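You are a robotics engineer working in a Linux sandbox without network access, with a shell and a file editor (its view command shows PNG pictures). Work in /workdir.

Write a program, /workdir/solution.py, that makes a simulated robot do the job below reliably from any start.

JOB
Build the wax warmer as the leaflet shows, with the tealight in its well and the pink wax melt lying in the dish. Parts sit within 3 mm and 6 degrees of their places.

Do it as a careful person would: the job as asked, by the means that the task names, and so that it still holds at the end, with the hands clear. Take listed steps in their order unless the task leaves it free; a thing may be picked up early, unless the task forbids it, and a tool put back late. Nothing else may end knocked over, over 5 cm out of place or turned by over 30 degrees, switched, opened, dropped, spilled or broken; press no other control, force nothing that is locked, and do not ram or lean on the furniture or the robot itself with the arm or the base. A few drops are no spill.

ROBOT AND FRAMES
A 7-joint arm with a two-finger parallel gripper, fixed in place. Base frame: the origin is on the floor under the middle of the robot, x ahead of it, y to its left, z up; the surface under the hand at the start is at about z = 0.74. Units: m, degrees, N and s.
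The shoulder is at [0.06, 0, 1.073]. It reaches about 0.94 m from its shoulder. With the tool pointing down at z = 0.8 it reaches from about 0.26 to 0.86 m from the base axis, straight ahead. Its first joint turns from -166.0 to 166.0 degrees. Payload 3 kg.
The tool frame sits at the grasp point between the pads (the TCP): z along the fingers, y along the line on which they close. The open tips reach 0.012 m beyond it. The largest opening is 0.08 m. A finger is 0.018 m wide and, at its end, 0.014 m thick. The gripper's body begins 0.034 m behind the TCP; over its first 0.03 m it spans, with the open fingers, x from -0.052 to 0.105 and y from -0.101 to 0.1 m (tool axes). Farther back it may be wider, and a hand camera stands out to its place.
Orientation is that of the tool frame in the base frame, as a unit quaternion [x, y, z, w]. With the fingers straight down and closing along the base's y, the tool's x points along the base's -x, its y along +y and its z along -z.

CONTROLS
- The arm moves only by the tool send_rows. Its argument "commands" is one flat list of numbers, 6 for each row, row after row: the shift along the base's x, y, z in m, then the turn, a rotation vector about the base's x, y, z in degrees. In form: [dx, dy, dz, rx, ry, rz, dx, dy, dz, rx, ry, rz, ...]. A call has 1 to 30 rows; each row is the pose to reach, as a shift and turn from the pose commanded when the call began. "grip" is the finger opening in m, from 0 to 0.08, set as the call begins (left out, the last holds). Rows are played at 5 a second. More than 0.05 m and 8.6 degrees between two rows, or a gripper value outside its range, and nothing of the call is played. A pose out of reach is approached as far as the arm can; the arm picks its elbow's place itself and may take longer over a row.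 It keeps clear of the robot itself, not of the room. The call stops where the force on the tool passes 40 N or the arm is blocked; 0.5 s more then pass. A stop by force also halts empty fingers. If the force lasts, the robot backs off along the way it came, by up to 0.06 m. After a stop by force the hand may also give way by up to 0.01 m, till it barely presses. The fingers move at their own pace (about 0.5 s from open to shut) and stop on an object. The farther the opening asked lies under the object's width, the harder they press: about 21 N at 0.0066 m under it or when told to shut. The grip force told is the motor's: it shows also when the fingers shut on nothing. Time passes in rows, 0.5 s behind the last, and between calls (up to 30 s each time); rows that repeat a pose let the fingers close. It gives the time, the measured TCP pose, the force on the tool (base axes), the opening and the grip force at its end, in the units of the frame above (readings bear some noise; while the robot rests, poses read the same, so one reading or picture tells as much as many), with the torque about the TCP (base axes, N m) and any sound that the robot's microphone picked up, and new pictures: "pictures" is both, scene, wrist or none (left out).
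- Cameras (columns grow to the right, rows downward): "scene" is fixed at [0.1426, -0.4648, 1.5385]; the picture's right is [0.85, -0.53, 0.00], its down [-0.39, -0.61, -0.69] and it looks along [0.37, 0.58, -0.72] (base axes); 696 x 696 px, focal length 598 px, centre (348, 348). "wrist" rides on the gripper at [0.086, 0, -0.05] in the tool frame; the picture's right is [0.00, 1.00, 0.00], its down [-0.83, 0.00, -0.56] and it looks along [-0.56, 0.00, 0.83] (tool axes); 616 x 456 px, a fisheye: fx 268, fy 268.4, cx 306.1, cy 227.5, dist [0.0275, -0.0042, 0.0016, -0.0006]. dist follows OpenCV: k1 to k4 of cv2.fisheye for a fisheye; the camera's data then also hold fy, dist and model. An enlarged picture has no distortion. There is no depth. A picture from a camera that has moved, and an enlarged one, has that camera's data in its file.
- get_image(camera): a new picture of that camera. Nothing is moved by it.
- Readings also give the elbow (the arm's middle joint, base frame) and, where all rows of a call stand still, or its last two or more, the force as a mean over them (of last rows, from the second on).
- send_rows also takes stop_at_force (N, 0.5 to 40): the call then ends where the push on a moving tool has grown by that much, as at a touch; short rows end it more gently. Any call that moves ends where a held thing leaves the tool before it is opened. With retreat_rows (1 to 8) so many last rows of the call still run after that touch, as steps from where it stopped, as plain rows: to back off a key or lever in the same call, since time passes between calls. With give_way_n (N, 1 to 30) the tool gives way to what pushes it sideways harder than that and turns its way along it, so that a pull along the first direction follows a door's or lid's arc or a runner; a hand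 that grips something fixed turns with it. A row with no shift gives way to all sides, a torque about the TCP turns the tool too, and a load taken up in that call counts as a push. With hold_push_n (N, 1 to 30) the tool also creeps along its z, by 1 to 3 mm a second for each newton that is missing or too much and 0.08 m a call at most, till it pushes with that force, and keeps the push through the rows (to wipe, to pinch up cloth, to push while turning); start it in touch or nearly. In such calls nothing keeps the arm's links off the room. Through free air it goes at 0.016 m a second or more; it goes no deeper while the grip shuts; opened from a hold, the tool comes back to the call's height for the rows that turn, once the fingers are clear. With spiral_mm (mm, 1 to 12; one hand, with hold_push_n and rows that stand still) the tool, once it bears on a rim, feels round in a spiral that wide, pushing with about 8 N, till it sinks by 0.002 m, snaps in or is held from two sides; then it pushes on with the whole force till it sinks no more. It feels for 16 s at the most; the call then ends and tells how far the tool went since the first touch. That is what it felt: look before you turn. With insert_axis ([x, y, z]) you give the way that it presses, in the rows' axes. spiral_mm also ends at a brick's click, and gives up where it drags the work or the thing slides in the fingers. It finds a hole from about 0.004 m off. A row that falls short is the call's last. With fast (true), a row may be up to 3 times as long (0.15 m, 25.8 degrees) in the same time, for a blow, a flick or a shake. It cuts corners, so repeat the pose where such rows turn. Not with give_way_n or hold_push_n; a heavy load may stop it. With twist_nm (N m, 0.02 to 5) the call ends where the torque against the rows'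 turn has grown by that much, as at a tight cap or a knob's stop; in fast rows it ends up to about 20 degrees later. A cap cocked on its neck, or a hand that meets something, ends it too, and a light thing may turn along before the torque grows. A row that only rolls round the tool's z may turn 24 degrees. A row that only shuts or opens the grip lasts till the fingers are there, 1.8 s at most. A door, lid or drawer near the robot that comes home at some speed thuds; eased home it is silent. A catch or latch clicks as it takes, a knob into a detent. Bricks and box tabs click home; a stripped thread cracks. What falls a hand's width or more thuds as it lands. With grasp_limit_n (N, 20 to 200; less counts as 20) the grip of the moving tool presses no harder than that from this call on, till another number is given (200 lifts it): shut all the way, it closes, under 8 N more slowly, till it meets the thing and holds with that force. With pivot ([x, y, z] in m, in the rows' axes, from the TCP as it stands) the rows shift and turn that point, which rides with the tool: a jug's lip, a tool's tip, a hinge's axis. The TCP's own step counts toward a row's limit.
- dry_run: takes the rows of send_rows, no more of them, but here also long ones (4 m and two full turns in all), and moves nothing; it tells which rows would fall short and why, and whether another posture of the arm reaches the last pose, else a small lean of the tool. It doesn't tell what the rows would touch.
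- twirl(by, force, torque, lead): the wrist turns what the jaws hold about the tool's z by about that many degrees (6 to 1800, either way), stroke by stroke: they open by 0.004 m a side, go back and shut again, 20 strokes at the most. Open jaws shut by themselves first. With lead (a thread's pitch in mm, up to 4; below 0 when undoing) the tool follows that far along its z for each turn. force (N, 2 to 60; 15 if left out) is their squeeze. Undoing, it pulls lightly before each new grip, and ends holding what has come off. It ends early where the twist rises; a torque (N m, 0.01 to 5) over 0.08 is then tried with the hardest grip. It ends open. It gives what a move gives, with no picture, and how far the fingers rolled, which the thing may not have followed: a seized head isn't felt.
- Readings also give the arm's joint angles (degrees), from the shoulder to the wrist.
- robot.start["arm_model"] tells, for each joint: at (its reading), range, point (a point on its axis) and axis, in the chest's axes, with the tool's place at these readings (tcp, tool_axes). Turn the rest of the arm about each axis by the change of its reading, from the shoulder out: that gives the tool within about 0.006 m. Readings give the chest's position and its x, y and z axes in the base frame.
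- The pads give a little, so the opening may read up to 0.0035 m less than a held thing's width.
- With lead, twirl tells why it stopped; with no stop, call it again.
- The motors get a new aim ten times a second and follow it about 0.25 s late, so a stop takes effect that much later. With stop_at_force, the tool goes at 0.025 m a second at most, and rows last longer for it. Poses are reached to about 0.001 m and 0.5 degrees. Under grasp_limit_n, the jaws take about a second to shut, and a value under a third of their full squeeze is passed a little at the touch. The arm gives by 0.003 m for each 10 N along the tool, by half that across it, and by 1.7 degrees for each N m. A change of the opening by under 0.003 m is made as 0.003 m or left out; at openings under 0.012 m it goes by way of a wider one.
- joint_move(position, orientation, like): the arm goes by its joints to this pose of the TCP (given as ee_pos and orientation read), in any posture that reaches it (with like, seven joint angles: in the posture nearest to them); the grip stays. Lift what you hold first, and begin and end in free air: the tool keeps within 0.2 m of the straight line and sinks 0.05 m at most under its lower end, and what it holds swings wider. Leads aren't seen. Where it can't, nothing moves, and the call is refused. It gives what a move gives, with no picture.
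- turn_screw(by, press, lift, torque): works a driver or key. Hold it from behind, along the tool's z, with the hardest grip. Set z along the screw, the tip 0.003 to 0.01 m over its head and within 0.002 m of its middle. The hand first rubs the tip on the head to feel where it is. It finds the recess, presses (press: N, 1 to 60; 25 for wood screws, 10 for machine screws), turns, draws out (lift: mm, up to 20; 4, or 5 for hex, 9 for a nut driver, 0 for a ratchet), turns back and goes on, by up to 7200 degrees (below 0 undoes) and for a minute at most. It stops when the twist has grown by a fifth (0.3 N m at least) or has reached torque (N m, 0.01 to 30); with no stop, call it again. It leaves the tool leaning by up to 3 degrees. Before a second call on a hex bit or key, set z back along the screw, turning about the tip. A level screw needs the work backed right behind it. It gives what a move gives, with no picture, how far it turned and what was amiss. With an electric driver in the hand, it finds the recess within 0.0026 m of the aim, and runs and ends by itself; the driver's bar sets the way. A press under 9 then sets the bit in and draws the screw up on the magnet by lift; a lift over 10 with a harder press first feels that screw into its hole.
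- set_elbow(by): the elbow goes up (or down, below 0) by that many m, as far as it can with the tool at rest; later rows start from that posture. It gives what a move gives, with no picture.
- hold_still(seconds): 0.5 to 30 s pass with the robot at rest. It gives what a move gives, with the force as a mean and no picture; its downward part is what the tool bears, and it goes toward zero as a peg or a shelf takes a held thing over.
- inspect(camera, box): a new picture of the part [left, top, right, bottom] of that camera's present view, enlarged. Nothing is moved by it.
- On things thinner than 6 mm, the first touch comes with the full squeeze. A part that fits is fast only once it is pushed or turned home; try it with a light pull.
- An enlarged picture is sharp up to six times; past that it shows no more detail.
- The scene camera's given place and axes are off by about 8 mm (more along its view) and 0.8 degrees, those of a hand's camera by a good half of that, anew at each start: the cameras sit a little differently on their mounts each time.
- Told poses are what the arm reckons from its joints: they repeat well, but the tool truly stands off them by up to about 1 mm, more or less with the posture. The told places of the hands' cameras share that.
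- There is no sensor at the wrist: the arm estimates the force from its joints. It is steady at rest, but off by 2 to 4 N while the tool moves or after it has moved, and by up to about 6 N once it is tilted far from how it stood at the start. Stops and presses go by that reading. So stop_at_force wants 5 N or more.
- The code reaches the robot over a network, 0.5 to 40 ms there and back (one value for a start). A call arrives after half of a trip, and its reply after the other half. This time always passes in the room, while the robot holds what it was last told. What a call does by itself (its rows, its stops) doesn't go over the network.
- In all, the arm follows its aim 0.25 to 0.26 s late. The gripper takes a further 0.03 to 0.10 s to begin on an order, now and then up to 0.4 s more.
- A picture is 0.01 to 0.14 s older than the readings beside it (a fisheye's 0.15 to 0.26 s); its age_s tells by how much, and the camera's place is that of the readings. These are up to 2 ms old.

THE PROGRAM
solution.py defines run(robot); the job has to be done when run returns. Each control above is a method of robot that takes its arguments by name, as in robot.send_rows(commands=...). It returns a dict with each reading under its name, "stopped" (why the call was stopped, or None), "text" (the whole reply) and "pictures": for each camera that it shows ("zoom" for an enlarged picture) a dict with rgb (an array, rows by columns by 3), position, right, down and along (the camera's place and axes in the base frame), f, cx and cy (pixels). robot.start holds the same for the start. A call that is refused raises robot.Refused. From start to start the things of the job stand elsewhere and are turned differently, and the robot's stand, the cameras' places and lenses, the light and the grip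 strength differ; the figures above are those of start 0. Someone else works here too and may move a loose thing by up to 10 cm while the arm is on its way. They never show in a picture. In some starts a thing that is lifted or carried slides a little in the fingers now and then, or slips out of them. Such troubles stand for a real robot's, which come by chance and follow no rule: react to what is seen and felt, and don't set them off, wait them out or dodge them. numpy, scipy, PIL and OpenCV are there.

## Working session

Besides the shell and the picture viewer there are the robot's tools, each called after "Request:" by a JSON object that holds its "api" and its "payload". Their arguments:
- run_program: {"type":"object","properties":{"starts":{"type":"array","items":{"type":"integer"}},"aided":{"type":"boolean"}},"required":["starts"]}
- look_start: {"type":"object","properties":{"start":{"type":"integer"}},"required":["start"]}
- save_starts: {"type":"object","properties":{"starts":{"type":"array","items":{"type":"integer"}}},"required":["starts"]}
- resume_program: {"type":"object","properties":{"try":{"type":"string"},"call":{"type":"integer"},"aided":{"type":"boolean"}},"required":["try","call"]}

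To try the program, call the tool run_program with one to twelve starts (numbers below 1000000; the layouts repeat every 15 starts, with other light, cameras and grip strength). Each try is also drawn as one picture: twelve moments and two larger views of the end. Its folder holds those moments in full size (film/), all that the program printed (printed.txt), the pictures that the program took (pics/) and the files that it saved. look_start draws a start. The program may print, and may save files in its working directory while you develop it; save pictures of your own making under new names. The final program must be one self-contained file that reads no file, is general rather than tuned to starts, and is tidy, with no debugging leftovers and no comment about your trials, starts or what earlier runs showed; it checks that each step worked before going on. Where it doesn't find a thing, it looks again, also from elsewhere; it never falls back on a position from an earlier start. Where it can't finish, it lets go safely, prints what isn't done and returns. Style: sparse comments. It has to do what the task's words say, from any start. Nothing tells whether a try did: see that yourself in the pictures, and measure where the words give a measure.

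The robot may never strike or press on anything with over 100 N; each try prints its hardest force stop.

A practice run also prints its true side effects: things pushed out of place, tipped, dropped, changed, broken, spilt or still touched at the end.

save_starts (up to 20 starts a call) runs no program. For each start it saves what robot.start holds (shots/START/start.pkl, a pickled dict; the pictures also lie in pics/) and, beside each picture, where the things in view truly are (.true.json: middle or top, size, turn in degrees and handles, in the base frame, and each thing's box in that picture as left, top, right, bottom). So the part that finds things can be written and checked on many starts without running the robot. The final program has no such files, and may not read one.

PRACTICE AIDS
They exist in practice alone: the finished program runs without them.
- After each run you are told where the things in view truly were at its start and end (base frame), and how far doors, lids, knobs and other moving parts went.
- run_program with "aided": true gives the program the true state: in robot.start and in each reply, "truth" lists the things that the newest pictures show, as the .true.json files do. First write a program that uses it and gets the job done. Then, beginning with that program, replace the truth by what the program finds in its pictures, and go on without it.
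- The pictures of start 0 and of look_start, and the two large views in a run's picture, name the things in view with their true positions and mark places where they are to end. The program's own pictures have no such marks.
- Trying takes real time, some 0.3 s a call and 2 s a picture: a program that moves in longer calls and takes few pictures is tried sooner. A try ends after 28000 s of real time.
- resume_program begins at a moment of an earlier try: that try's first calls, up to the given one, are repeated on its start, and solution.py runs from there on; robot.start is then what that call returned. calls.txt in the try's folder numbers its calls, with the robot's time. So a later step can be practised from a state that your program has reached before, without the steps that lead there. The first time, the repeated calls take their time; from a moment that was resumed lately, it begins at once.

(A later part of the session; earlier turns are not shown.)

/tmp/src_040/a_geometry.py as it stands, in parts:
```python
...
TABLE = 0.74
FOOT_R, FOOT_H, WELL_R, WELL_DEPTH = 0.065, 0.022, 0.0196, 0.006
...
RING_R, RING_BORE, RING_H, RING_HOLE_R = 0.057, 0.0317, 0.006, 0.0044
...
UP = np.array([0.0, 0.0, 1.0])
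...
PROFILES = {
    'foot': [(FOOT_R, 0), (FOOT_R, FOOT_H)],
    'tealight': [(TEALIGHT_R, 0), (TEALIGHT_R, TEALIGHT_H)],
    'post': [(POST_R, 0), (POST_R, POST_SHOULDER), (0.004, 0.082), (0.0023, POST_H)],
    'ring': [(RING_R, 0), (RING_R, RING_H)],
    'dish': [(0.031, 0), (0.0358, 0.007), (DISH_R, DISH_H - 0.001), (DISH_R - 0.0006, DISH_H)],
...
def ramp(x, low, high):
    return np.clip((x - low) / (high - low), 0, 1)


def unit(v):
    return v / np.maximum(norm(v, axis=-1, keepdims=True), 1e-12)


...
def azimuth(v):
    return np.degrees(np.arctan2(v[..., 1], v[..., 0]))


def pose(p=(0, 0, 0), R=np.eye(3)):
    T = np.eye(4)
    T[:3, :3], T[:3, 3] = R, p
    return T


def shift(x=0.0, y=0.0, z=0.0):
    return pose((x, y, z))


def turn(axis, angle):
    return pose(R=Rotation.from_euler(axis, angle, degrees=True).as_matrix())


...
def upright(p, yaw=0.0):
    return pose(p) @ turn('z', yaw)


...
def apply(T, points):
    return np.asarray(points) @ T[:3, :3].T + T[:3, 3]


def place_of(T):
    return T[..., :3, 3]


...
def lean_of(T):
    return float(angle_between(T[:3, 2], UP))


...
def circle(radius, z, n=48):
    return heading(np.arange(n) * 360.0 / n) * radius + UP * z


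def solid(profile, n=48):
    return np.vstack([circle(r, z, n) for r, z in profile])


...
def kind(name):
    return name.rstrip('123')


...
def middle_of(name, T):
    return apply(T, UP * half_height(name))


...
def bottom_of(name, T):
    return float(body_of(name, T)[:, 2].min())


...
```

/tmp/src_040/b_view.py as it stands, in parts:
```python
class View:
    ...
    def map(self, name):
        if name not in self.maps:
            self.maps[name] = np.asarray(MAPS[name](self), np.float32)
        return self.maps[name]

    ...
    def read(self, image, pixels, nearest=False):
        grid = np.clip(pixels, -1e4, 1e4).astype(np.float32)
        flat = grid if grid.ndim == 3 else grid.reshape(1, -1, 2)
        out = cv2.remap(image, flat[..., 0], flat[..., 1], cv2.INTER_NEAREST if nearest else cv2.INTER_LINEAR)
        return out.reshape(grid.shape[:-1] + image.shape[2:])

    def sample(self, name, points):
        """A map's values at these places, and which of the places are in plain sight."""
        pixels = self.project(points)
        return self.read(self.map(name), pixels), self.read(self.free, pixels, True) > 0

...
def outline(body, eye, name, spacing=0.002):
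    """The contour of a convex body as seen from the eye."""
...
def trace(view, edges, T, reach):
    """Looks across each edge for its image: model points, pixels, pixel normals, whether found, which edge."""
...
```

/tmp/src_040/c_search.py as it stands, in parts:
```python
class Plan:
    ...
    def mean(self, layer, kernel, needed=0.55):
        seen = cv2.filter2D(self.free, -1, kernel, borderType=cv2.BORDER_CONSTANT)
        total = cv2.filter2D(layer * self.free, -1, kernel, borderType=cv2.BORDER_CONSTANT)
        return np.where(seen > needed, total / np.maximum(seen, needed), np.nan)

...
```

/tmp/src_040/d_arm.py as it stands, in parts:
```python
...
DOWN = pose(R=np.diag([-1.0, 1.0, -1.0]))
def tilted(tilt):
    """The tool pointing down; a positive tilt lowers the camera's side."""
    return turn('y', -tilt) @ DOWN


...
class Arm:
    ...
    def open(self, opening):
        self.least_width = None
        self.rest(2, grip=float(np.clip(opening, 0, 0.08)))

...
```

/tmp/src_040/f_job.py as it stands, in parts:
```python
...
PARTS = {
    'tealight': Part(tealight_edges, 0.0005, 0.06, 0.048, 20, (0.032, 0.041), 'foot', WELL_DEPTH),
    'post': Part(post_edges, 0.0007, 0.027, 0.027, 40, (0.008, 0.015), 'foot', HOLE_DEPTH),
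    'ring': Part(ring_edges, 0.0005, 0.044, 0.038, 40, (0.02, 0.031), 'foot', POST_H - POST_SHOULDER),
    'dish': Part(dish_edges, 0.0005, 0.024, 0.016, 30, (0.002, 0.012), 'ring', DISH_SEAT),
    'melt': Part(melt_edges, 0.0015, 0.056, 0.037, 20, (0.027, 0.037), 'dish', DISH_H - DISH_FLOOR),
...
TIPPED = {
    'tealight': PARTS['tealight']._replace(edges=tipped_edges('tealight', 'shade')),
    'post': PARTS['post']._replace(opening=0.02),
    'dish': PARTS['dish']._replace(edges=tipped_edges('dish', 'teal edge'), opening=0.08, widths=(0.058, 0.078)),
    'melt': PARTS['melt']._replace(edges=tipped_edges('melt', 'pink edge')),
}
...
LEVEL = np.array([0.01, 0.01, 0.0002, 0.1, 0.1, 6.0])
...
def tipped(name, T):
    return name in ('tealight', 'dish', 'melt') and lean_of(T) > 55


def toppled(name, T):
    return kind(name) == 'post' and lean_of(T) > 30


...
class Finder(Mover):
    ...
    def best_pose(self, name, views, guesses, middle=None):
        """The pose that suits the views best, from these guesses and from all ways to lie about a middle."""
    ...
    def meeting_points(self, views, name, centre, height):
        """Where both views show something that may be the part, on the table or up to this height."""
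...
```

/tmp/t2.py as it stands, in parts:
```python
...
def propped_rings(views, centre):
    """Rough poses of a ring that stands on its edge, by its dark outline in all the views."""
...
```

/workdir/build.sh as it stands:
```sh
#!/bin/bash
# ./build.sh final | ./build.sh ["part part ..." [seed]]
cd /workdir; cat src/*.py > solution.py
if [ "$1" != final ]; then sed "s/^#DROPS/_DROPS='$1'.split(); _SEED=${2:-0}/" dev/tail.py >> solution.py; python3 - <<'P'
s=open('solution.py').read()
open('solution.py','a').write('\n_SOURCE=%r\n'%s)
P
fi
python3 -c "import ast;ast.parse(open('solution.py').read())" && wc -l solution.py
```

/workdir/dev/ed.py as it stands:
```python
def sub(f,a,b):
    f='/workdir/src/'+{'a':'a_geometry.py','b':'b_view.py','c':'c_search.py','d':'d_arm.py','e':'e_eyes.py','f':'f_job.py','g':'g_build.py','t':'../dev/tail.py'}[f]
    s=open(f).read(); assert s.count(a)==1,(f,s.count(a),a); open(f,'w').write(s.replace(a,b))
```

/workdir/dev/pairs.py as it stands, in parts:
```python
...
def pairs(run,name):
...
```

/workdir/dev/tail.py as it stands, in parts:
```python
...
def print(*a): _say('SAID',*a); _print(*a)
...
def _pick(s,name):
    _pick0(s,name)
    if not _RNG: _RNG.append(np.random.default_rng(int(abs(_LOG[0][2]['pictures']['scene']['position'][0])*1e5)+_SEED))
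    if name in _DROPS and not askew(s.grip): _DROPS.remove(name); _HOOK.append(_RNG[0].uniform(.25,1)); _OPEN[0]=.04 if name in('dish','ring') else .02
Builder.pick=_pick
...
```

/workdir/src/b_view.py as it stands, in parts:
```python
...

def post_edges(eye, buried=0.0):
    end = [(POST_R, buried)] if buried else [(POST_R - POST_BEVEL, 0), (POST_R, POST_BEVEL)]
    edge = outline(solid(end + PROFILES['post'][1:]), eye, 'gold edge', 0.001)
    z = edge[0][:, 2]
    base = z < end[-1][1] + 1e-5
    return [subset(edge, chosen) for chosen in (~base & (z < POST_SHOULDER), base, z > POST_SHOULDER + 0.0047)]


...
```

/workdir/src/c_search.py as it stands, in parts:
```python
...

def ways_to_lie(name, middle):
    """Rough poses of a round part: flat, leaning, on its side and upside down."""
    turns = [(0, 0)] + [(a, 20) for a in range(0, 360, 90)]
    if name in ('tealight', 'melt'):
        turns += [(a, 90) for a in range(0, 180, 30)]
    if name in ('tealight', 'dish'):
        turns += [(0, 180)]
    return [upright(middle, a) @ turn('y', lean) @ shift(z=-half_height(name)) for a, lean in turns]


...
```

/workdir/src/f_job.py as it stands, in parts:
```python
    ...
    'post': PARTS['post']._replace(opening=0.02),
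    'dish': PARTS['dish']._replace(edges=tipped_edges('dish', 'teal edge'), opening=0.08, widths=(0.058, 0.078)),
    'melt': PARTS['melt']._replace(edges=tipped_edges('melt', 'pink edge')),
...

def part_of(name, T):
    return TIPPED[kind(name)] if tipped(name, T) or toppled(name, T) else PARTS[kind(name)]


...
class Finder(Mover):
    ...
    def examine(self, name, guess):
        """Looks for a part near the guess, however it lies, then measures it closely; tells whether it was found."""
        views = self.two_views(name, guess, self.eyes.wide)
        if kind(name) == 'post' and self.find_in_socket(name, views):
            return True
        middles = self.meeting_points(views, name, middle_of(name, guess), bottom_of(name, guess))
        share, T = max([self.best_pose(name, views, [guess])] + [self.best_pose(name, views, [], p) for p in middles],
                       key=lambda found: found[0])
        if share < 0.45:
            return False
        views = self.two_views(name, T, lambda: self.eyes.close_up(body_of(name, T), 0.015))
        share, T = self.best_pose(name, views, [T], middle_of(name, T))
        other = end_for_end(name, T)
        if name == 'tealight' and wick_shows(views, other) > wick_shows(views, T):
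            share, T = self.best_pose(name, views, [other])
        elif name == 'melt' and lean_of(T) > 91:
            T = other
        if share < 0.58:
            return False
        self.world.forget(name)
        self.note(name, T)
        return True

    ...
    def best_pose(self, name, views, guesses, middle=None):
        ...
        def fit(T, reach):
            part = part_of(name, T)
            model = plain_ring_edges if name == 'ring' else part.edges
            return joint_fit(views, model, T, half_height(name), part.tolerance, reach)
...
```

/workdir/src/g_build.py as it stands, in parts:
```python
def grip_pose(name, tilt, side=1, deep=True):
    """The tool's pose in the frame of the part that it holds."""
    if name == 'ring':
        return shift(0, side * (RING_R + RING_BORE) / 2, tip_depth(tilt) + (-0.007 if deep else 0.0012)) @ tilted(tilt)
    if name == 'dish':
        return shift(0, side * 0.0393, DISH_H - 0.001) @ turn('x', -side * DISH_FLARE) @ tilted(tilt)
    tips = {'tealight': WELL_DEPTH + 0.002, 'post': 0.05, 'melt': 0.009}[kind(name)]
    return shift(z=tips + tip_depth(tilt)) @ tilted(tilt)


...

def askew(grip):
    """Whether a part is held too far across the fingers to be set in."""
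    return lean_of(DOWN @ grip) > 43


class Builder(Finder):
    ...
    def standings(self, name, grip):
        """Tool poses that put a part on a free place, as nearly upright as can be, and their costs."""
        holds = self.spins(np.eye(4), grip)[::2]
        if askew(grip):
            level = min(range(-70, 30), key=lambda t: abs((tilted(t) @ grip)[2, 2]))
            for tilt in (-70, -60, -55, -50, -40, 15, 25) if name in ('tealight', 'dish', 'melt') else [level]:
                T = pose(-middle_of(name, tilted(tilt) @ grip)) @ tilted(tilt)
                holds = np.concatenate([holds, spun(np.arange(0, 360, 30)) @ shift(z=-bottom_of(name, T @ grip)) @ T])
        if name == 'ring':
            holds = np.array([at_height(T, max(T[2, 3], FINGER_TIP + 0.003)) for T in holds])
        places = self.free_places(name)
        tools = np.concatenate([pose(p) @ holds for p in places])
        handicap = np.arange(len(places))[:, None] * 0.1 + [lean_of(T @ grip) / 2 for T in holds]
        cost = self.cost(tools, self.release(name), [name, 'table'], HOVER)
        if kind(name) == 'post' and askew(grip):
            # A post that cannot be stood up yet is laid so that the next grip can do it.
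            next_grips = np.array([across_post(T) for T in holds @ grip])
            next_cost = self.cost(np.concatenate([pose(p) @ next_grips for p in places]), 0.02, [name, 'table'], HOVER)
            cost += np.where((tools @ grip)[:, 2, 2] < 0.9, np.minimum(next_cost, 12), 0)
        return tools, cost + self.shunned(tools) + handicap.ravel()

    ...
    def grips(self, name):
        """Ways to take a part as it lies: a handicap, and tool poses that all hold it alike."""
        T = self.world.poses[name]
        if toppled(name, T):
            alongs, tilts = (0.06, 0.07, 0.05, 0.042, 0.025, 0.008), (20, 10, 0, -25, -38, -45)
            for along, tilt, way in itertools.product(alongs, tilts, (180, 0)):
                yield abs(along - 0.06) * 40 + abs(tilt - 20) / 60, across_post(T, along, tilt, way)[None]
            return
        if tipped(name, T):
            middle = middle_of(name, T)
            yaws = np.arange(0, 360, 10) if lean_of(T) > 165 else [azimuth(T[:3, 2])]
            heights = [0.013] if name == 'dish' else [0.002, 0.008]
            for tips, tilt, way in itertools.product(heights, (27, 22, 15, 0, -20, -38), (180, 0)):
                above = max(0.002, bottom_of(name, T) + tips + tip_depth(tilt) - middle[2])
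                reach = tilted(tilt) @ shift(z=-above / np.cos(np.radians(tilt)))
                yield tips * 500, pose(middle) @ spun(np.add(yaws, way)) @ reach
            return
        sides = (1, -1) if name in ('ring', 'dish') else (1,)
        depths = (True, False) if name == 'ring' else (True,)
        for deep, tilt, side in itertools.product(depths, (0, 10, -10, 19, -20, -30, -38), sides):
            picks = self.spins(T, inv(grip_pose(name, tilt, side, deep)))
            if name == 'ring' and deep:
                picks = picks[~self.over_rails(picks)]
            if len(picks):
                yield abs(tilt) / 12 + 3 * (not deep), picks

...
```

```bash
cd /workdir && python3 - <<'E'
exec(open('dev/ed.py').read())
sub('b','''def post_edges(eye, buried=0.0):''','''def propped_ring_edges(eye):
    return [outline(solid(PROFILES['ring'], 120), eye, 'shade', 0.003)]


def post_edges(eye, buried=0.0):''')
sub('c','''def ways_to_lie(name, middle):''','''def propped_rings(views, centre):
    """Rough poses of a ring that stands on its edge, by its dark outline in all the views."""
    steps = np.arange(-0.09, 0.091, 0.007)
    ground = np.stack(np.meshgrid(centre[0] + steps, centre[1] + steps, [TABLE, TABLE + FOOT_H]), -1).reshape(-1, 1, 3)
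    found = []
    for yaw, lean in itertools.product(range(0, 360, 15), range(32, 90, 12)):
        T = turn('z', yaw) @ turn('y', lean)
        out, middles = apply(T, circle(1.0, 0, 20)), ground + UP * RING_R * np.sin(np.radians(lean))
        score = 0.0
        for view in views:
            across = unit(np.cross(np.cross(T[:3, 2], out), centre - view.eye))
            across *= np.sign(np.sum(across * out, 1))[:, None]
            inner, seen = view.sample('light', middles + out * (RING_R - 0.007))
            outer, also_seen = view.sample('light', middles + out * RING_R + across * 0.009)
            score += (np.tanh((outer - inner) / 0.3) * ramp(-inner, 0.4, 0.8) * (seen & also_seen)).mean(1)
        found.append((score.max(), pose(middles[score.argmax(), 0]) @ T @ shift(z=-RING_H / 2)))
    return [T for _, T in sorted(found, key=lambda f: -f[0])[:4]]


def ways_to_lie(name, middle):''')
sub('f','''    'dish': PARTS['dish']._replace(edges=tipped''','''    'ring': PARTS['ring']._replace(edges=propped_ring_edges, opening=0.054, widths=(0.002, 0.009)),
    'dish': PARTS['dish']._replace(edges=tipped''')
sub('f','''def part_of(name, T):
    return TIPPED[kind(name)] if tipped(name, T) or toppled(name, T) else PARTS[kind(name)]''','''def propped(name, T):
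    return name == 'ring' and lean_of(T) > 42


def part_of(name, T):
    return (TIPPED if tipped(name, T) or toppled(name, T) or propped(name, T) else PARTS)[kind(name)]''')
sub('f','''        if name == 'ring':
            spread = LEVEL + ([0''','''        if name == 'ring' and not propped(name, guess):
            spread = LEVEL + ([0''')
sub('f','''        share, T = max([self.best_pose(name, views, [guess])] + [self.best_pose(name, views, [], p) for p in middles],
''','''        guesses = [guess] + (propped_rings(views, place_of(guess)) if name == 'ring' else [])
        share, T = max([self.best_pose(name, views, guesses)] + [self.best_pose(name, views, [], p) for p in middles],
''')
sub('f','''            model = plain_ring_edges if name == 'ring' else part.edges''','''            model = plain_ring_edges if part is PARTS['ring'] else part.edges''')
sub('g','''def askew(grip):''','''def by_faces(T, around, way):
    """The tool's pose for pinching a ring that stands on its edge, this far around from its top."""
    standing = upright(middle_of('ring', T), azimuth(T[:3, 2]) + 90) @ turn('x', lean_of(T) - 90)
    return standing @ turn('y', around) @ shift(z=RING_R - 0.005) @ turn('z', way) @ DOWN


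def askew(grip):''')
sub('g','''            for tilt in (-70, -60, -55, -50, -40, 15, 25) if name in ('tealight', 'dish', 'melt') else [level]:
                T = pose(-middle_of(name, tilted(tilt) @ grip)) @ tilted(tilt)
''','''            tilts = (-70, -60, -55, -50, -40, 15, 25) if name in ('tealight', 'dish', 'melt') else [level]
            rolled = [turn('x', roll) @ DOWN for roll in (-45, -30, 30, 45)]
            for tool in rolled if name == 'ring' else map(tilted, tilts):
                T = pose(-middle_of(name, tool @ grip)) @ tool
''')
sub('g','''        if tipped(name, T):
            middle = middle_of(name, T)''','''        if propped(name, T):
            for around, way in itertools.product(range(-45, 46, 15), (0, 180)):
                yield abs(around) / 30, by_faces(T, around, way)[None]
            return
        if tipped(name, T):
            middle = middle_of(name, T)''')
E
cat > /tmp/t3.py <<'E'
exec(open('/workdir/dev/pairs.py').read())
T=upright([.5,.1,.8],33)@turn('y',60)@turn('z',77)
for a in (0,30):
    t=by_faces(T,a,0); print((inv(T)@t).round(3), place_of(t))
from multiprocessing import Pool
def one(run):
    out=[]
    try:
      for n,(b,views,truth,aim,ok,calls) in enumerate(pairs(run,'ring')):
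        if n>3: break
        if len(views)<2 or not truth: continue
        t=truth[0]; g=upright(aim-UP*.003)
        mids=b.meeting_points(views,'ring',middle_of('ring',g),bottom_of('ring',g))
        s0,T0=max([b.best_pose('ring',views,[g])]+[b.best_pose('ring',views,[],p) for p in mids],key=lambda f:f[0])
        s1,T1=b.best_pose('ring',views,propped_rings(views,place_of(g)))
        e=lambda T:norm(middle_of('ring',T)-t['centre'])*1e3
        out.append('%s %s tilt%3d off%4.0f | flat %.2f err%5.1f | propped %.2f lean %2.0f err%5.1f %s'%(run,ok[0],t['tilt'],norm((aim-t['centre'])[:2])*1e3,s0,e(T0),s1,lean_of(T1),e(T1),'<<<' if s1>max(s0,.45) else ''))
    except Exception as ex: out.append(run+' '+repr(ex)[:80])
    return out
runs=[f.split('/')[-2] for f in sorted(glob.glob('/workdir/runs/*/trace.txt')) if '\nexamine ring' in open(f).read()]
with Pool(8) as p:
    for o in p.map(one,runs):
        for l in o: print(l)
E
nproc; OMP_NUM_THREADS=1 python3 /tmp/t3.py
```

```text
2
[[-0.974 -0.     0.225 -0.012]
 [-0.225 -0.    -0.974  0.051]
 [ 0.    -1.     0.     0.003]
 [ 0.     0.     0.     1.   ]] [0.4804 0.0873 0.8465]
[[-0.956 -0.    -0.292  0.015]
 [ 0.292 -0.    -0.956  0.05 ]
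 [-0.    -1.     0.     0.003]
 [ 0.     0.     0.     1.   ]] [0.4691 0.111  0.8405]
016_start23 T tilt  0 off   1 | flat 0.85 err  0.5 | propped 0.87 lean  0 err  0.5 <<<
018_start26 F tilt  0 off  12 | flat 0.00 err102.7 | propped 0.50 lean 62 err 19.0 <<<
018_start26 F tilt  0 off  85 | flat 0.06 err107.8 | propped 0.35 lean 85 err 40.7 
018_start26 F tilt  0 off  88 | flat 0.08 err107.6 | propped 0.41 lean 47 err 45.1 
018_start26 F tilt  0 off  88 | flat 0.00 err128.8 | propped 0.39 lean 51 err 58.8 
021_start31 F tilt 20 off  52 | flat 0.67 err  0.6 | propped 0.69 lean 21 err  0.6 <<<
021_start31 F tilt 20 off  58 | flat 0.68 err  1.0 | propped 0.68 lean 21 err  1.0 
021_start31 F tilt 20 off  58 | flat 0.72 err  0.6 | propped 0.72 lean 21 err  0.6 
021_start31 F tilt 20 off  58 | flat 0.71 err  1.2 | propped 0.72 lean 21 err  1.2 <<<
021_start32 T tilt  0 off  13 | flat 1.00 err  0.7 | propped 0.99 lean  0 err  2.1 
021_start32 T tilt  0 off   2 | flat 0.95 err  0.7 | propped 1.00 lean  0 err  1.4 <<<
021_start32 T tilt  7 off   4 | flat 0.97 err  0.7 | propped 0.34 lean 42 err 44.5 
021_start32 T tilt  7 off   0 | flat 0.97 err  0.8 | propped 0.38 lean 62 err 42.6 
021_start33 T tilt  6 off  60 | flat 0.77 err  1.0 | propped 0.78 lean  6 err  1.0 <<<
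021_start34 T tilt  0 off  10 | flat 0.90 err  0.9 | propped 0.44 lean 67 err 51.9 
021_start34 T tilt  6 off  12 | flat 0.87 err  1.3 | propped 0.86 lean  7 err  1.3 
021_start34 T tilt  6 off   1 | flat 0.91 err  1.0 | propped 0.91 lean  7 err  1.0 <<<
021_start34 T tilt  6 off   1 | flat 0.93 err  1.0 | propped 0.91 lean  7 err  1.0 
021_start35 F tilt 16 off  60 | flat 0.59 err  1.5 | propped 0.59 lean 14 err  1.2 <<<
021_start35 T tilt 16 off  11 | flat 0.65 err  0.7 | propped 0.65 lean 16 err  0.7 
023_start26 T tilt  0 off  44 | flat 0.72 err  1.9 | propped 0.72 lean  0 err  1.9 <<<
023_start26 T tilt  0 off   3 | flat 0.68 err  2.0 | propped 0.68 lean  0 err  2.0 
023_start31 T tilt 11 off  32 | flat 0.73 err  0.7 | propped 0.73 lean 12 err  0.7 <<<
023_start31 F tilt 12 off  15 | flat 0.59 err  0.5 | propped 0.60 lean 12 err  0.6 <<<
023_start31 T tilt 12 off  38 | flat 0.74 err  0.8 | propped 0.75 lean 12 err  0.8 <<<
023_start31 F tilt 12 off  20 | flat 0.61 err  0.6 | propped 0.62 lean 13 err  0.6 <<<
023_start32 T tilt  0 off  13 | flat 0.98 err  0.9 | propped 1.00 lean  0 err  1.5 <<<
023_start33 T tilt 15 off  52 | flat 0.82 err  0.8 | propped 0.82 lean 15 err  0.8 
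023_start34 T tilt  0 off  10 | flat 0.90 err  1.0 | propped 0.46 lean 66 err 55.5 
024_start34 T tilt  0 off  10 | flat 0.89 err  0.6 | propped 0.43 lean 68 err 54.7 
026_start31 AttributeError("'NoneType' object has no attribute 'groups'")
030_start40 T tilt  0 off   3 | flat 0.85 err  0.3 | propped 0.85 lean  0 err  0.3 
032_start61 T tilt  0 off  30 | flat 0.81 err  0.6 | propped 0.82 lean  0 err  0.6 <<<
032_start61 T tilt  0 off   0 | flat 0.82 err  0.6 | propped 0.83 lean  0 err  0.6 <<<
032_start61 T tilt  0 off   1 | flat 0.78 err  0.5 | propped 0.77 lean  0 err  0.4 
032_start62 T tilt  0 off  11 | flat 0.93 err  1.1 | propped 0.36 lean 48 err 38.6 
032_start64 T tilt  0 off  39 | flat 0.53 err  0.5 | propped 0.54 lean  0 err  0.5 <<<
032_start64 T tilt  0 off   1 | flat 0.53 err  0.8 | propped 0.53 lean  0 err  0.8 <<<
032_start64 T tilt  0 off   1 | flat 0.52 err  0.6 | propped 0.53 lean  0 err  0.6 <<<
032_start65 T tilt  0 off  11 | flat 0.85 err  0.4 | propped 0.85 lean  0 err  0.4 <<<
032_start66 T tilt  0 off  11 | flat 0.90 err  1.0 | propped 0.71 lean  5 err  5.3 
032_start67 T tilt  0 off  52 | flat 0.97 err  1.1 | propped 0.97 lean  0 err  1.1 
039_start73 T tilt 12 off  55 | flat 0.73 err  1.1 | propped 0.73 lean 12 err  1.1 
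039_start73 T tilt 12 off   3 | flat 0.71 err  0.3 | propped 0.72 lean 12 err  0.3 <<<
039_start75 F tilt 49 off  14 | flat 0.14 err 30.1 | propped 0.95 lean 49 err  1.4 <<<
039_start75 F tilt 49 off  14 | flat 0.16 err 45.7 | propped 0.96 lean 49 err  1.3 <<<
039_start75 F tilt 49 off  92 | flat 0.00 err 81.8 | propped 0.41 lean 90 err 16.3 
039_start75 F tilt 49 off  13 | flat 0.13 err 39.7 | propped 0.94 lean 49 err  1.6 <<<
039_start78 T tilt 17 off  74 | flat 0.84 err  0.4 | propped 0.84 lean 18 err  0.4 
039_start80 T tilt  5 off  26 | flat 0.77 err  0.7 | propped 0.77 lean  5 err  0.8 
039_start81 T tilt 19 off  69 | flat 0.64 err  0.5 | propped 0.64 lean 19 err  0.5 
039_start82 F tilt 70 off  21 | flat 0.19 err 41.9 | propped 0.93 lean 70 err  1.8 <<<
039_start82 F tilt 70 off  63 | flat 0.15 err 71.5 | propped 0.83 lean 71 err  1.4 <<<
039_start82 F tilt 70 off  63 | flat 0.13 err 46.6 | propped 0.81 lean 71 err  2.5 <<<
039_start82 F tilt 70 off  64 | flat 0.15 err 60.1 | propped 0.85 lean 71 err  2.0 <<<
039_start83 T tilt 12 off  49 | flat 0.95 err  1.3 | propped 0.95 lean 12 err  1.3 
039_start84 T tilt 16 off  61 | flat 0.61 err  1.4 | propped 0.61 lean 16 err  1.4 
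039_start85 F tilt 67 off  29 | flat 0.16 err 53.8 | propped 0.90 lean 67 err  0.9 <<<
039_start85 F tilt 67 off  51 | flat 0.14 err 65.2 | propped 0.89 lean 67 err  1.2 <<<
039_start85 F tilt 67 off  66 | flat 0.14 err 75.5 | propped 0.47 lean 62 err  5.7 <<<
039_start85 F tilt 67 off  58 | flat 0.14 err 64.3 | propped 0.96 lean 67 err  1.2 <<<
039_start86 F tilt  6 off  44 | flat 0.14 err 75.9 | propped 0.90 lean  6 err  1.2 <<<
039_start86 T tilt  6 off   3 | flat 0.84 err  0.9 | propped 0.84 lean  6 err  0.9 
```

```bash
cd /workdir && sed -i "s/return \[outline(solid(PROFILES\['ring'\], 120), eye, 'shade', 0.003)\]/return plain_ring_edges(eye)[:1]/" src/b_view.py && OMP_NUM_THREADS=1 python3 /tmp/t3.py | grep -E "propped .* lean [4-9][0-9]"
```

```text
018_start26 F tilt  0 off  12 | flat 0.00 err102.7 | propped 0.42 lean 63 err 19.7 
018_start26 F tilt  0 off  85 | flat 0.06 err107.8 | propped 0.39 lean 47 err 38.5 
018_start26 F tilt  0 off  88 | flat 0.08 err107.6 | propped 0.40 lean 47 err 47.5 
018_start26 F tilt  0 off  88 | flat 0.00 err128.8 | propped 0.38 lean 58 err 47.8 
021_start32 T tilt  7 off   4 | flat 0.97 err  0.7 | propped 0.32 lean 43 err 44.8 
021_start32 T tilt  7 off   0 | flat 0.97 err  0.8 | propped 0.35 lean 65 err 39.7 
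021_start34 T tilt  0 off  10 | flat 0.90 err  0.9 | propped 0.35 lean 64 err 48.7 
023_start34 T tilt  0 off  10 | flat 0.90 err  1.0 | propped 0.00 lean 68 err 69.4 
024_start34 T tilt  0 off  10 | flat 0.89 err  0.6 | propped 0.37 lean 70 err 52.3 
039_start75 F tilt 49 off  14 | flat 0.14 err 30.1 | propped 0.93 lean 49 err  1.0 <<<
039_start75 F tilt 49 off  14 | flat 0.16 err 45.7 | propped 0.94 lean 48 err  1.2 <<<
039_start75 F tilt 49 off  92 | flat 0.00 err 81.8 | propped 0.31 lean 44 err 25.1 
039_start75 F tilt 49 off  13 | flat 0.13 err 39.7 | propped 0.91 lean 49 err  1.2 <<<
039_start82 F tilt 70 off  21 | flat 0.19 err 41.9 | propped 0.93 lean 70 err  1.3 <<<
039_start82 F tilt 70 off  63 | flat 0.15 err 71.5 | propped 0.90 lean 71 err  0.9 <<<
039_start82 F tilt 70 off  63 | flat 0.13 err 46.6 | propped 0.90 lean 70 err  1.5 <<<
039_start82 F tilt 70 off  64 | flat 0.15 err 60.1 | propped 0.90 lean 71 err  1.4 <<<
039_start85 F tilt 67 off  29 | flat 0.16 err 53.8 | propped 0.84 lean 67 err  0.6 <<<
039_start85 F tilt 67 off  51 | flat 0.14 err 65.2 | propped 0.88 lean 67 err  0.7 <<<
039_start85 F tilt 67 off  66 | flat 0.14 err 75.5 | propped 0.00 lean 64 err 11.1 
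039_start85 F tilt 67 off  58 | flat 0.14 err 64.3 | propped 0.93 lean 67 err  0.6 <<<
```

```bash
cd /workdir && for p in "82 165" "85 185" "75 304"; do set -- $p; sed -n "$(($2-1)),$(($2+2))p" runs/039_start$1/calls.txt | cut -c1-120; echo; done; ./build.sh && python3 dev/state.py 039_start82 162 4
```

```text
164 240.6 s send_rows
165 243.0 s send_rows
166 244.7 s send_rows
167 244.8 s get_image

184 257.5 s send_rows
185 259.9 s send_rows
186 261.6 s send_rows
187 261.6 s get_image

303 472.9 s send_rows
304 475.3 s send_rows
305 477.1 s send_rows
306 477.1 s get_image

2329 solution.py
{'foot': array([577., -24., 740.]), 'tealight': array([575., -24., 756.]), 'holder': array([618., 214., 739.]), 'ring': array([595., -86., 791.]), 'dish': array([ 645., -461.,  740.]), 'melt': array([699.,  -1., 740.]), 'rest': array([ 630., -236.,  740.]), 'post1': array([608.,  10., 747.]), 'post2': array([591., -68., 747.]), 'post3': array([532., -15., 747.])}
```

Request:
{"api": "resume_program", "payload": {"try": "039_start82", "call": 165, "aided": true}}

```text
start 82: the program ran to its end; ended at 395 s after 108 calls; force stops 0; side effects: none; picture: runs/041_start82/film.png
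truly, at the start (base frame, m): warmer foot middle [0.576, -0.024, 0.751], turned 78.0 degrees; brass post middle [0.635, 0.256, 0.788], turned -113.0 degrees; brass post middle [0.618, 0.215, 0.788], turned -113.0 degrees; brass post middle [0.6, 0.173, 0.788], turned -113.0 degrees; tealight middle [0.494, 0.122, 0.748], turned 150.0 degrees; dish ring middle [0.63, -0.237, 0.755], turned -63.0 degrees; wax dish middle [0.645, -0.461, 0.755], turned -57.0 degrees; wax melt middle [0.699, -0.001, 0.748], turned 44.0 degrees; ring rest middle [0.63, -0.237, 0.746], turned -83.0 degrees
truly, at the end (base frame, m): warmer foot middle [0.576, -0.024, 0.751], turned 78.0 degrees; brass post middle [0.531, -0.015, 0.789], turned -164.0 degrees; brass post middle [0.607, 0.01, 0.789], turned -136.0 degrees; dish ring middle [0.576, -0.025, 0.827], turned -42.0 degrees; wax dish middle [0.575, -0.024, 0.836], turned -37.0 degrees; wax melt middle [0.576, -0.024, 0.841], turned 74.0 degrees; ring rest middle [0.63, -0.236, 0.746], turned -83.0 degrees; post holder middle [0.618, 0.215, 0.751], turned -113.0 degrees; leaflet middle [0.911, -0.098, 0.873], turned -98.0 degrees
```

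```bash
cd /workdir && grep -v "joint fit" runs/041_start82/trace.txt | head -75 | cut -c1-170; ./build.sh && python3 dev/state.py 039_start75 300 4
```

```text
find ring
examine ring
  #1 t246 rows4  [595.2 -86.2 934.8] F [ 0.3  1.4 -0.4] w38.0 
  #3 t250 rows18  [595.6 -86.3 934.6] F [0.2 0.9 1.1] w38.0 
  #5 t254 rows3  [595.4 -86.4 933.4] F [1.5 1.6 0.7] w38.0 
  #7 t259 rows18  [595.3 -86.  933.7] F [2.  0.7 0.6] w38.0 
    examined True [594.4 -83.4 792.9] lean 70.4 yaw -75
pick ring
  #9 t261 rows2 {'grip': 0.054} [595.3 -86.  933.8] F [2.  0.5 0.8] w54.1 
  #10 t265 rows14  [590.6 -68.8 923.4] F [ 2.2 -0.2  0.7] w54.1 
    fit44 @11 fit ring zoom q0.99 e0.99 n113 [594.4 -82.9 792.9] lean 70.4 yaw -75 d[ 0.   0.4 -0. ] ERR[ 0.1  0.3 -0.1] tilt70
  #12 t267 rows7  [590.8 -69.  881.8] F [0.5 0.6 1.2] w54.1 
    fit45 @13 fit ring zoom q0.97 e0.97 n111 [594.6 -82.8 792.8] lean 70.5 yaw -75 d[ 0.1  0.1 -0.1] ERR[ 0.2  0.4 -0.2] tilt70
  #14 t268 rows3  [591.6 -68.5 882. ] F [0.7 1.5 0.1] w54.1 
  #15 t271 rows6 {'stop_at_force': 7.0} [591.6 -68.6 843.2] F [-0.3  0.2  0.9] w54.1 
  #16 t272 rows5 {'grip': 0.0, 'grasp_limit_n': 40} [592.  -68.1 846.1] F [2.1 0.2 7.7] w5.7 
  #17 t275 rows8  [590.9 -68.8 868. ] F [ 2.6  0.1 -0.9] w5.7 
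put_down
touch_down
  #18 t279 rows17  [690.9 102.9 859.6] F [0.2 0.2 0.6] w5.7 
  #19 t281 rows6 {'stop_at_force': 7.0} [690.9 103.1 824.2] F [ 0.9  0.7 -0.7] w5.7 
  #20 t283 rows9 {'stop_at_force': 7.0} [691.1 103.2 819.1] F [ 1.2  0.7 -0.3] w5.7 stopped in row 8: force
  #21 t284 rows2 {'grip': 0.038} [690.3 102.7 819.1] F [2.2 1.6 0. ] w37.7 
  #22 t286 rows8  [690.7 102.8 869.7] F [0.1 1.2 0.3] w37.7 
find ring
examine ring
  #23 t289 rows11  [672.5  71.  922.5] F [ 0.7  1.  -1.8] w37.7 
  MOVED dish ring [0.595, -0.086, 0.794] [0.675, 0.079, 0.743] -20.0 -93.0 0
  #25 t293 rows18  [672.3  71.4 922. ] F [1.  1.  0.1] w37.7 
  #27 t300 rows3  [675.1  78.2 883.1] F [ 0.8  2.3 -0.2] w37.7 
  #29 t304 rows18  [675.8  78.2 883.1] F [-0.9  0.7 -0.6] w37.7 
    examined True [675.3  78.3 740. ] lean 0.0 yaw 1
pick ring
  #31 t306 rows2 {'grip': 0.044} [675.8  78.2 883.1] F [-0.9  0.8 -0.8] w43.7 
  #32 t308 rows6  [706.2 110.1 832.9] F [1.2 0.8 0.7] w43.7 
    fit111 @33 fit ring zoom q0.93 e0.89 n222 [675.1  78.2 739.6] lean 0.1 yaw -3 d[-0. -0. -0.] ERR[ 0.1 -0.8 -0.4] tilt0 x10
  #34 t310 rows8  [706.8 110.  765.4] F [2.1 1.7 2.2] w43.7 
    fit121 @35 fit ring wide q0.90 e0.84 n194 [675.2  78.3 739.5] lean 0.1 yaw -3 d[-0.  0.  0.] ERR[ 0.2 -0.7 -0.5] tilt0 x10
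  #36 t312 rows3  [706.8 110.  765.5] F [2.1 1.8 2.2] w43.7 
  #37 t313 rows2 {'stop_at_force': 7.0} [707.  109.6 752.7] F [0.3 1.  0.3] w43.7 
  #38 t315 rows5 {'grip': 0.0, 'grasp_limit_n': 40} [706.4 109.2 752.5] F [0.8 1.4 0.8] w24.8 
  #39 t317 rows8  [706.3 109.1 777.6] F [ 0.   1.1 -0.7] w24.8 
line_up ring
  #40 t320 rows14  [572.   19.9 875.1] F [ 0.8  1.3 -0.6] w24.8 
    fit130 @41 fit foot zoom q0.85 e0.87 n76 [576.5 -24.6 740. ] lean 0.0 yaw 48 d[-0.3 -0.1 -0. ] ERR[ 0.5 -0.6 -0. ] tilt0 x5
    fit135 @42 fit ring wide q0.90 e0.85 n164 [577.1 -23.4 861.9] lean 0.2 yaw 49 d[0.7 0.8 0.1] ERR[ 0.1 -0.4 -0.1] tilt0
  #43 t322 rows3  [572.4  19.1 874.7] F [ 1.2  1.6 -1.6] w24.8 
  #44 t323 rows5 {'stop_at_force': 7.0} [572.   18.9 852.4] F [-0.4  0.9 -0.7] w24.8 
  #45 t324 rows2  [572.1  19.  852.7] F [-0.2  0.8 -0.8] w24.8 
    fit136 @46 fit foot zoom q0.89 e0.91 n72 [576.3 -24.7 740. ] lean 0.1 yaw 48 d[-0.2 -0.1  0.1] ERR[ 0.3 -0.7  0. ] tilt0 x5
    fit141 @47 fit ring wide q0.90 e0.82 n164 [576.7 -24.5 839.6] lean 0.3 yaw 48 d[0.5 0.6 0.4] ERR[ 0.7 -0.5 -0.4] tilt0
  #48 t326 rows3  [571.8  19.  848.8] F [ 0.9  1.  -0.1] w24.8 
  #49 t330 rows18 {'stop_at_force': 7.0} [571.4  18.6 839.9] F [ 1.1 -0.7 -0.9] w24.8 
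  #50 t331 rows5 {'stop_at_force': 7.0} [572.   18.6 836.6] F [-0.8  1.6  0.8] w24.8 stopped in row 5: force
    fit142 @51 fit ring wide q0.86 e0.76 n158 [576.6 -24.9 823.7] lean 0.3 yaw 48 d[0.6 0.7 0.3] ERR[ 0.6 -0.9 -0.3] tilt0
  #52 t333 rows2 {'grip': 0.038} [572.   18.6 836.6] F [-0.3  1.8 -0.4] w38.0 
  #53 t335 rows7  [571.9  18.4 874.8] F [ 0.9  0.4 -1.2] w38.0 
confirm ring
    fit143 @54 fit foot zoom q0.91 e0.92 n49 [576.3 -24.7 739.9] lean 0.1 yaw 48 d[-0.  -0.  -0.1] ERR[ 0.3 -0.7 -0.1] tilt0 x5
    fit148 @55 confirm ring zoom q0.95 e0.97 n162 [576.6 -24.9 823.9] lean 0.2 yaw 48 d[ 0.3 -0.1 -0.1] ERR[ 0.5 -0.9 -0.1] tilt0
pick dish
  #56 t336 rows2 {'grip': 0.024} [572.   18.4 874.8] F [ 0.9  0.3 -1.2] w23.9 
  #57 t340 rows16  [ 612.9 -484.   847.4] F [1.3 0.6 0.1] w23.9 
    fit149 @58 fit dish zoom q0.96 e0.96 n200 [ 644.9 -461.8  738.6] lean 0.0 yaw 1 d[-0.1 -0.8 -1.9] ERR[-0.1 -0.8 -1.9] tilt0
  #59 t342 rows7  [ 612.4 -484.5  793.4] F [0.4 0.7 0.4] w23.9 
    fit150 @60 fit dish zoom q0.94 e0.93 n171 [ 645.  -462.   738.9] lean 0.0 yaw -0 d[ 0.1 -0.2  0.3] ERR[ 0.  -1.  -1.6] tilt0
  #61 t343 rows3  [ 612.4 -484.5  793.4] F [0.6 0.6 0.3] w23.9 
  #62 t345 rows5 {'stop_at_force': 7.0} [ 613.1 -485.2  765.7] F [1.6 1.5 0.4] w23.9 
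  #63 t347 rows5 {'grip': 0.0, 'grasp_limit_n': 30} [ 613.1 -485.3  765.8] F [1.6 1.7 0.2] w4.6 
  #64 t349 rows8  [ 612.5 -484.6  791.5] F [ 0.2  1.4 -2.4] w4.6 
line_up dish
  #65 t354 rows22  [553.7 -57.2 886.8] F [ 0.7  0.5 -1.8] w4.6 
    fit151 @66 fit ring zoom q0.80 e0.88 n68 [576.7 -25.2 823.7] lean 0.0 yaw 48 d[ 0.4 -0.5 -0.3] ERR[ 0.7 -1.2 -0.3] tilt0 x5
    fit156 @67 fit dish wide q0.75 e0.79 n107 [577.8 -25.1 859. ] lean 0.6 yaw 19 d[ 2.  -0.3 -0.6] ERR[ 2.8 -0.2 -1.5] tilt0
  #68 t355 rows3  [552.4 -56.9 887.3] F [0.1 0.  0. ] w4.6 
2329 solution.py
{'foot': array([611., 128., 740.]), 'tealight': array([610., 127., 756.]), 'holder': array([612., 309., 740.]), 'ring': array([598., 130., 803.]), 'dish': array([ 624., -266.,  740.]), 'melt': array([711., 236., 740.]), 'rest': array([536., -21., 740.]), 'post1': array([649., 102., 747.]), 'post2': array([614., 174., 747.]), 'post3': array([569., 108., 747.])}
```

Request:
{"api": "resume_program", "payload": {"try": "039_start75", "call": 304, "aided": true}}

```text
start 75: the program ran to its end; ended at 627 s after 107 calls; force stops 0; side effects: none; picture: runs/042_start75/film.png
truly, at the start (base frame, m): warmer foot middle [0.61, 0.127, 0.751], turned -4.0 degrees; brass post middle [0.613, 0.352, 0.788], turned -92.0 degrees; brass post middle [0.612, 0.307, 0.788], turned -92.0 degrees; brass post middle [0.61, 0.263, 0.788], turned -92.0 degrees; tealight middle [0.399, 0.253, 0.748], turned -8.0 degrees; dish ring middle [0.54, -0.023, 0.755], turned -88.0 degrees; wax dish middle [0.624, -0.266, 0.755], turned -76.0 degrees; wax melt middle [0.711, 0.236, 0.748], turned -39.0 degrees; post holder middle [0.612, 0.307, 0.751], turned -92.0 degrees; ring rest middle [0.54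, -0.022, 0.746], turned -108.0 degrees
truly, at the end (base frame, m): warmer foot middle [0.61, 0.127, 0.751], turned -4.0 degrees; brass post middle [0.569, 0.108, 0.789], turned 121.0 degrees; brass post middle [0.648, 0.101, 0.789], turned -61.0 degrees; tealight middle [0.61, 0.127, 0.764], turned -37.0 degrees; dish ring middle [0.61, 0.127, 0.827], turned -125.0 degrees; wax dish middle [0.61, 0.128, 0.836], turned -35.0 degrees; wax melt middle [0.609, 0.128, 0.841], turned -29.0 degrees; ring rest middle [0.536, -0.021, 0.746], turned -109.0 degrees; post holder middle [0.612, 0.307, 0.751], turned -92.0 degrees; leaflet middle [0.867, 0.077, 0.873], turned -93.0 degrees
```

```bash
cd /workdir && grep -E "TROUBLE|examined|MOVED|sound" runs/042_start75/trace.txt | cut -c1-150; python3 - <<'E'
import re,glob,numpy as np
for nm in ('melt','dish','ring','tealight'):
    D=[];E=[]
    for f in sorted(glob.glob('/workdir/runs/03[0-9]*/trace.txt')):
        for m in re.finditer(r'confirm %s zoom q(\S+).* d\[(.*?)\] ERR\[(.*?)\]'%nm,open(f).read()):
            if float(m[1])>.6: D.append(np.hypot(*[float(x) for x in m[2].split()][:2])); E.append(np.hypot(*[float(x) for x in m[3].split()][:2]))
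    print(nm,len(D),'measured off',np.percentile(D,[50,80,90,95,100]).round(1),'err',np.percentile(E,[50,80,90,95,100]).round(1))
E
for r in 80 86; do grep -E "joint fit|examined|centre_melt|confirm melt" runs/039_start$r/trace.txt | tail -4 | cut -c1-170; grep "foot zoom" runs/039_start$r/trace.txt | tail -1 | cut -c1-150; done
```

```text
    examined True [598.2 128.3 804.6] lean 48.6 yaw 90
  MOVED dish ring [0.598, 0.13, 0.806] [0.654, -0.105, 0.743] -151.0 -119.0 0
    examined True [ 655.  -104.4  740. ] lean 0.0 yaw 30
melt 37 measured off [1.1 1.5 2.1 2.2 2.9] err [1.  1.3 1.6 1.8 2.1]
dish 74 measured off [0.9 1.2 1.4 1.7 2. ] err [0.6 1.  1.3 1.4 1.9]
ring 36 measured off [0.4 0.5 0.6 0.6 0.8] err [0.6 1.1 1.4 1.6 1.9]
tealight 45 measured off [0.5 0.7 0.8 0.9 1.5] err [0.7 1.1 1.3 1.4 1.7]
    joint fit344 0.73 [389.2 668.4 847.5] lean 168.3 yaw -91 wax melt ERR[ 0.4 -0.4 -1.8] tilt0
    joint fit346 0.71 [389.3 668.3 847.5] lean 168.9 yaw -70 wax melt ERR[ 0.4 -0.4 -1.8] tilt0
    joint fit348 0.72 [389.2 668.4 847.3] lean 168.4 yaw -53 wax melt ERR[ 0.1 -0.2 -2. ] tilt0
    examined True [390.4 669.9 831.3] lean 0.0 yaw 1
    fit177 @179 fit foot zoom q0.91 e0.91 n43 [388.1 668.4 739.8] lean 0.1 yaw 59 d[-0.2 -0.   0. ] ERR[ 0.1  0.4 -0.2] tilt0 x5
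    examined True [456.4 457.9 832.3] lean 0.0 yaw 88
centre_melt
confirm melt
    fit292 @236 confirm melt zoom q0.92 e0.94 n119 [465.9 461.3 831.8] lean 0.0 yaw 24 d[-2.3  0.2  0.1] ERR[-0.1  1.3 -0.7] tilt0
    fit166 @161 fit foot zoom q0.64 e0.74 n27 [468.7 460.8 740.2] lean 0.1 yaw 30 d[-0.5 -3.5  0.1] ERR[-0.3  0.8  0.2] tilt0 x5
```

```bash
cd /workdir && sed -i 's/_RNG\[0\].uniform(.25,1)/_RNG[0].uniform(.5 if name=="ring" else .25,1)/' dev/tail.py && ./build.sh "ring stop_dish" 11
```

```text
2329 solution.py
```

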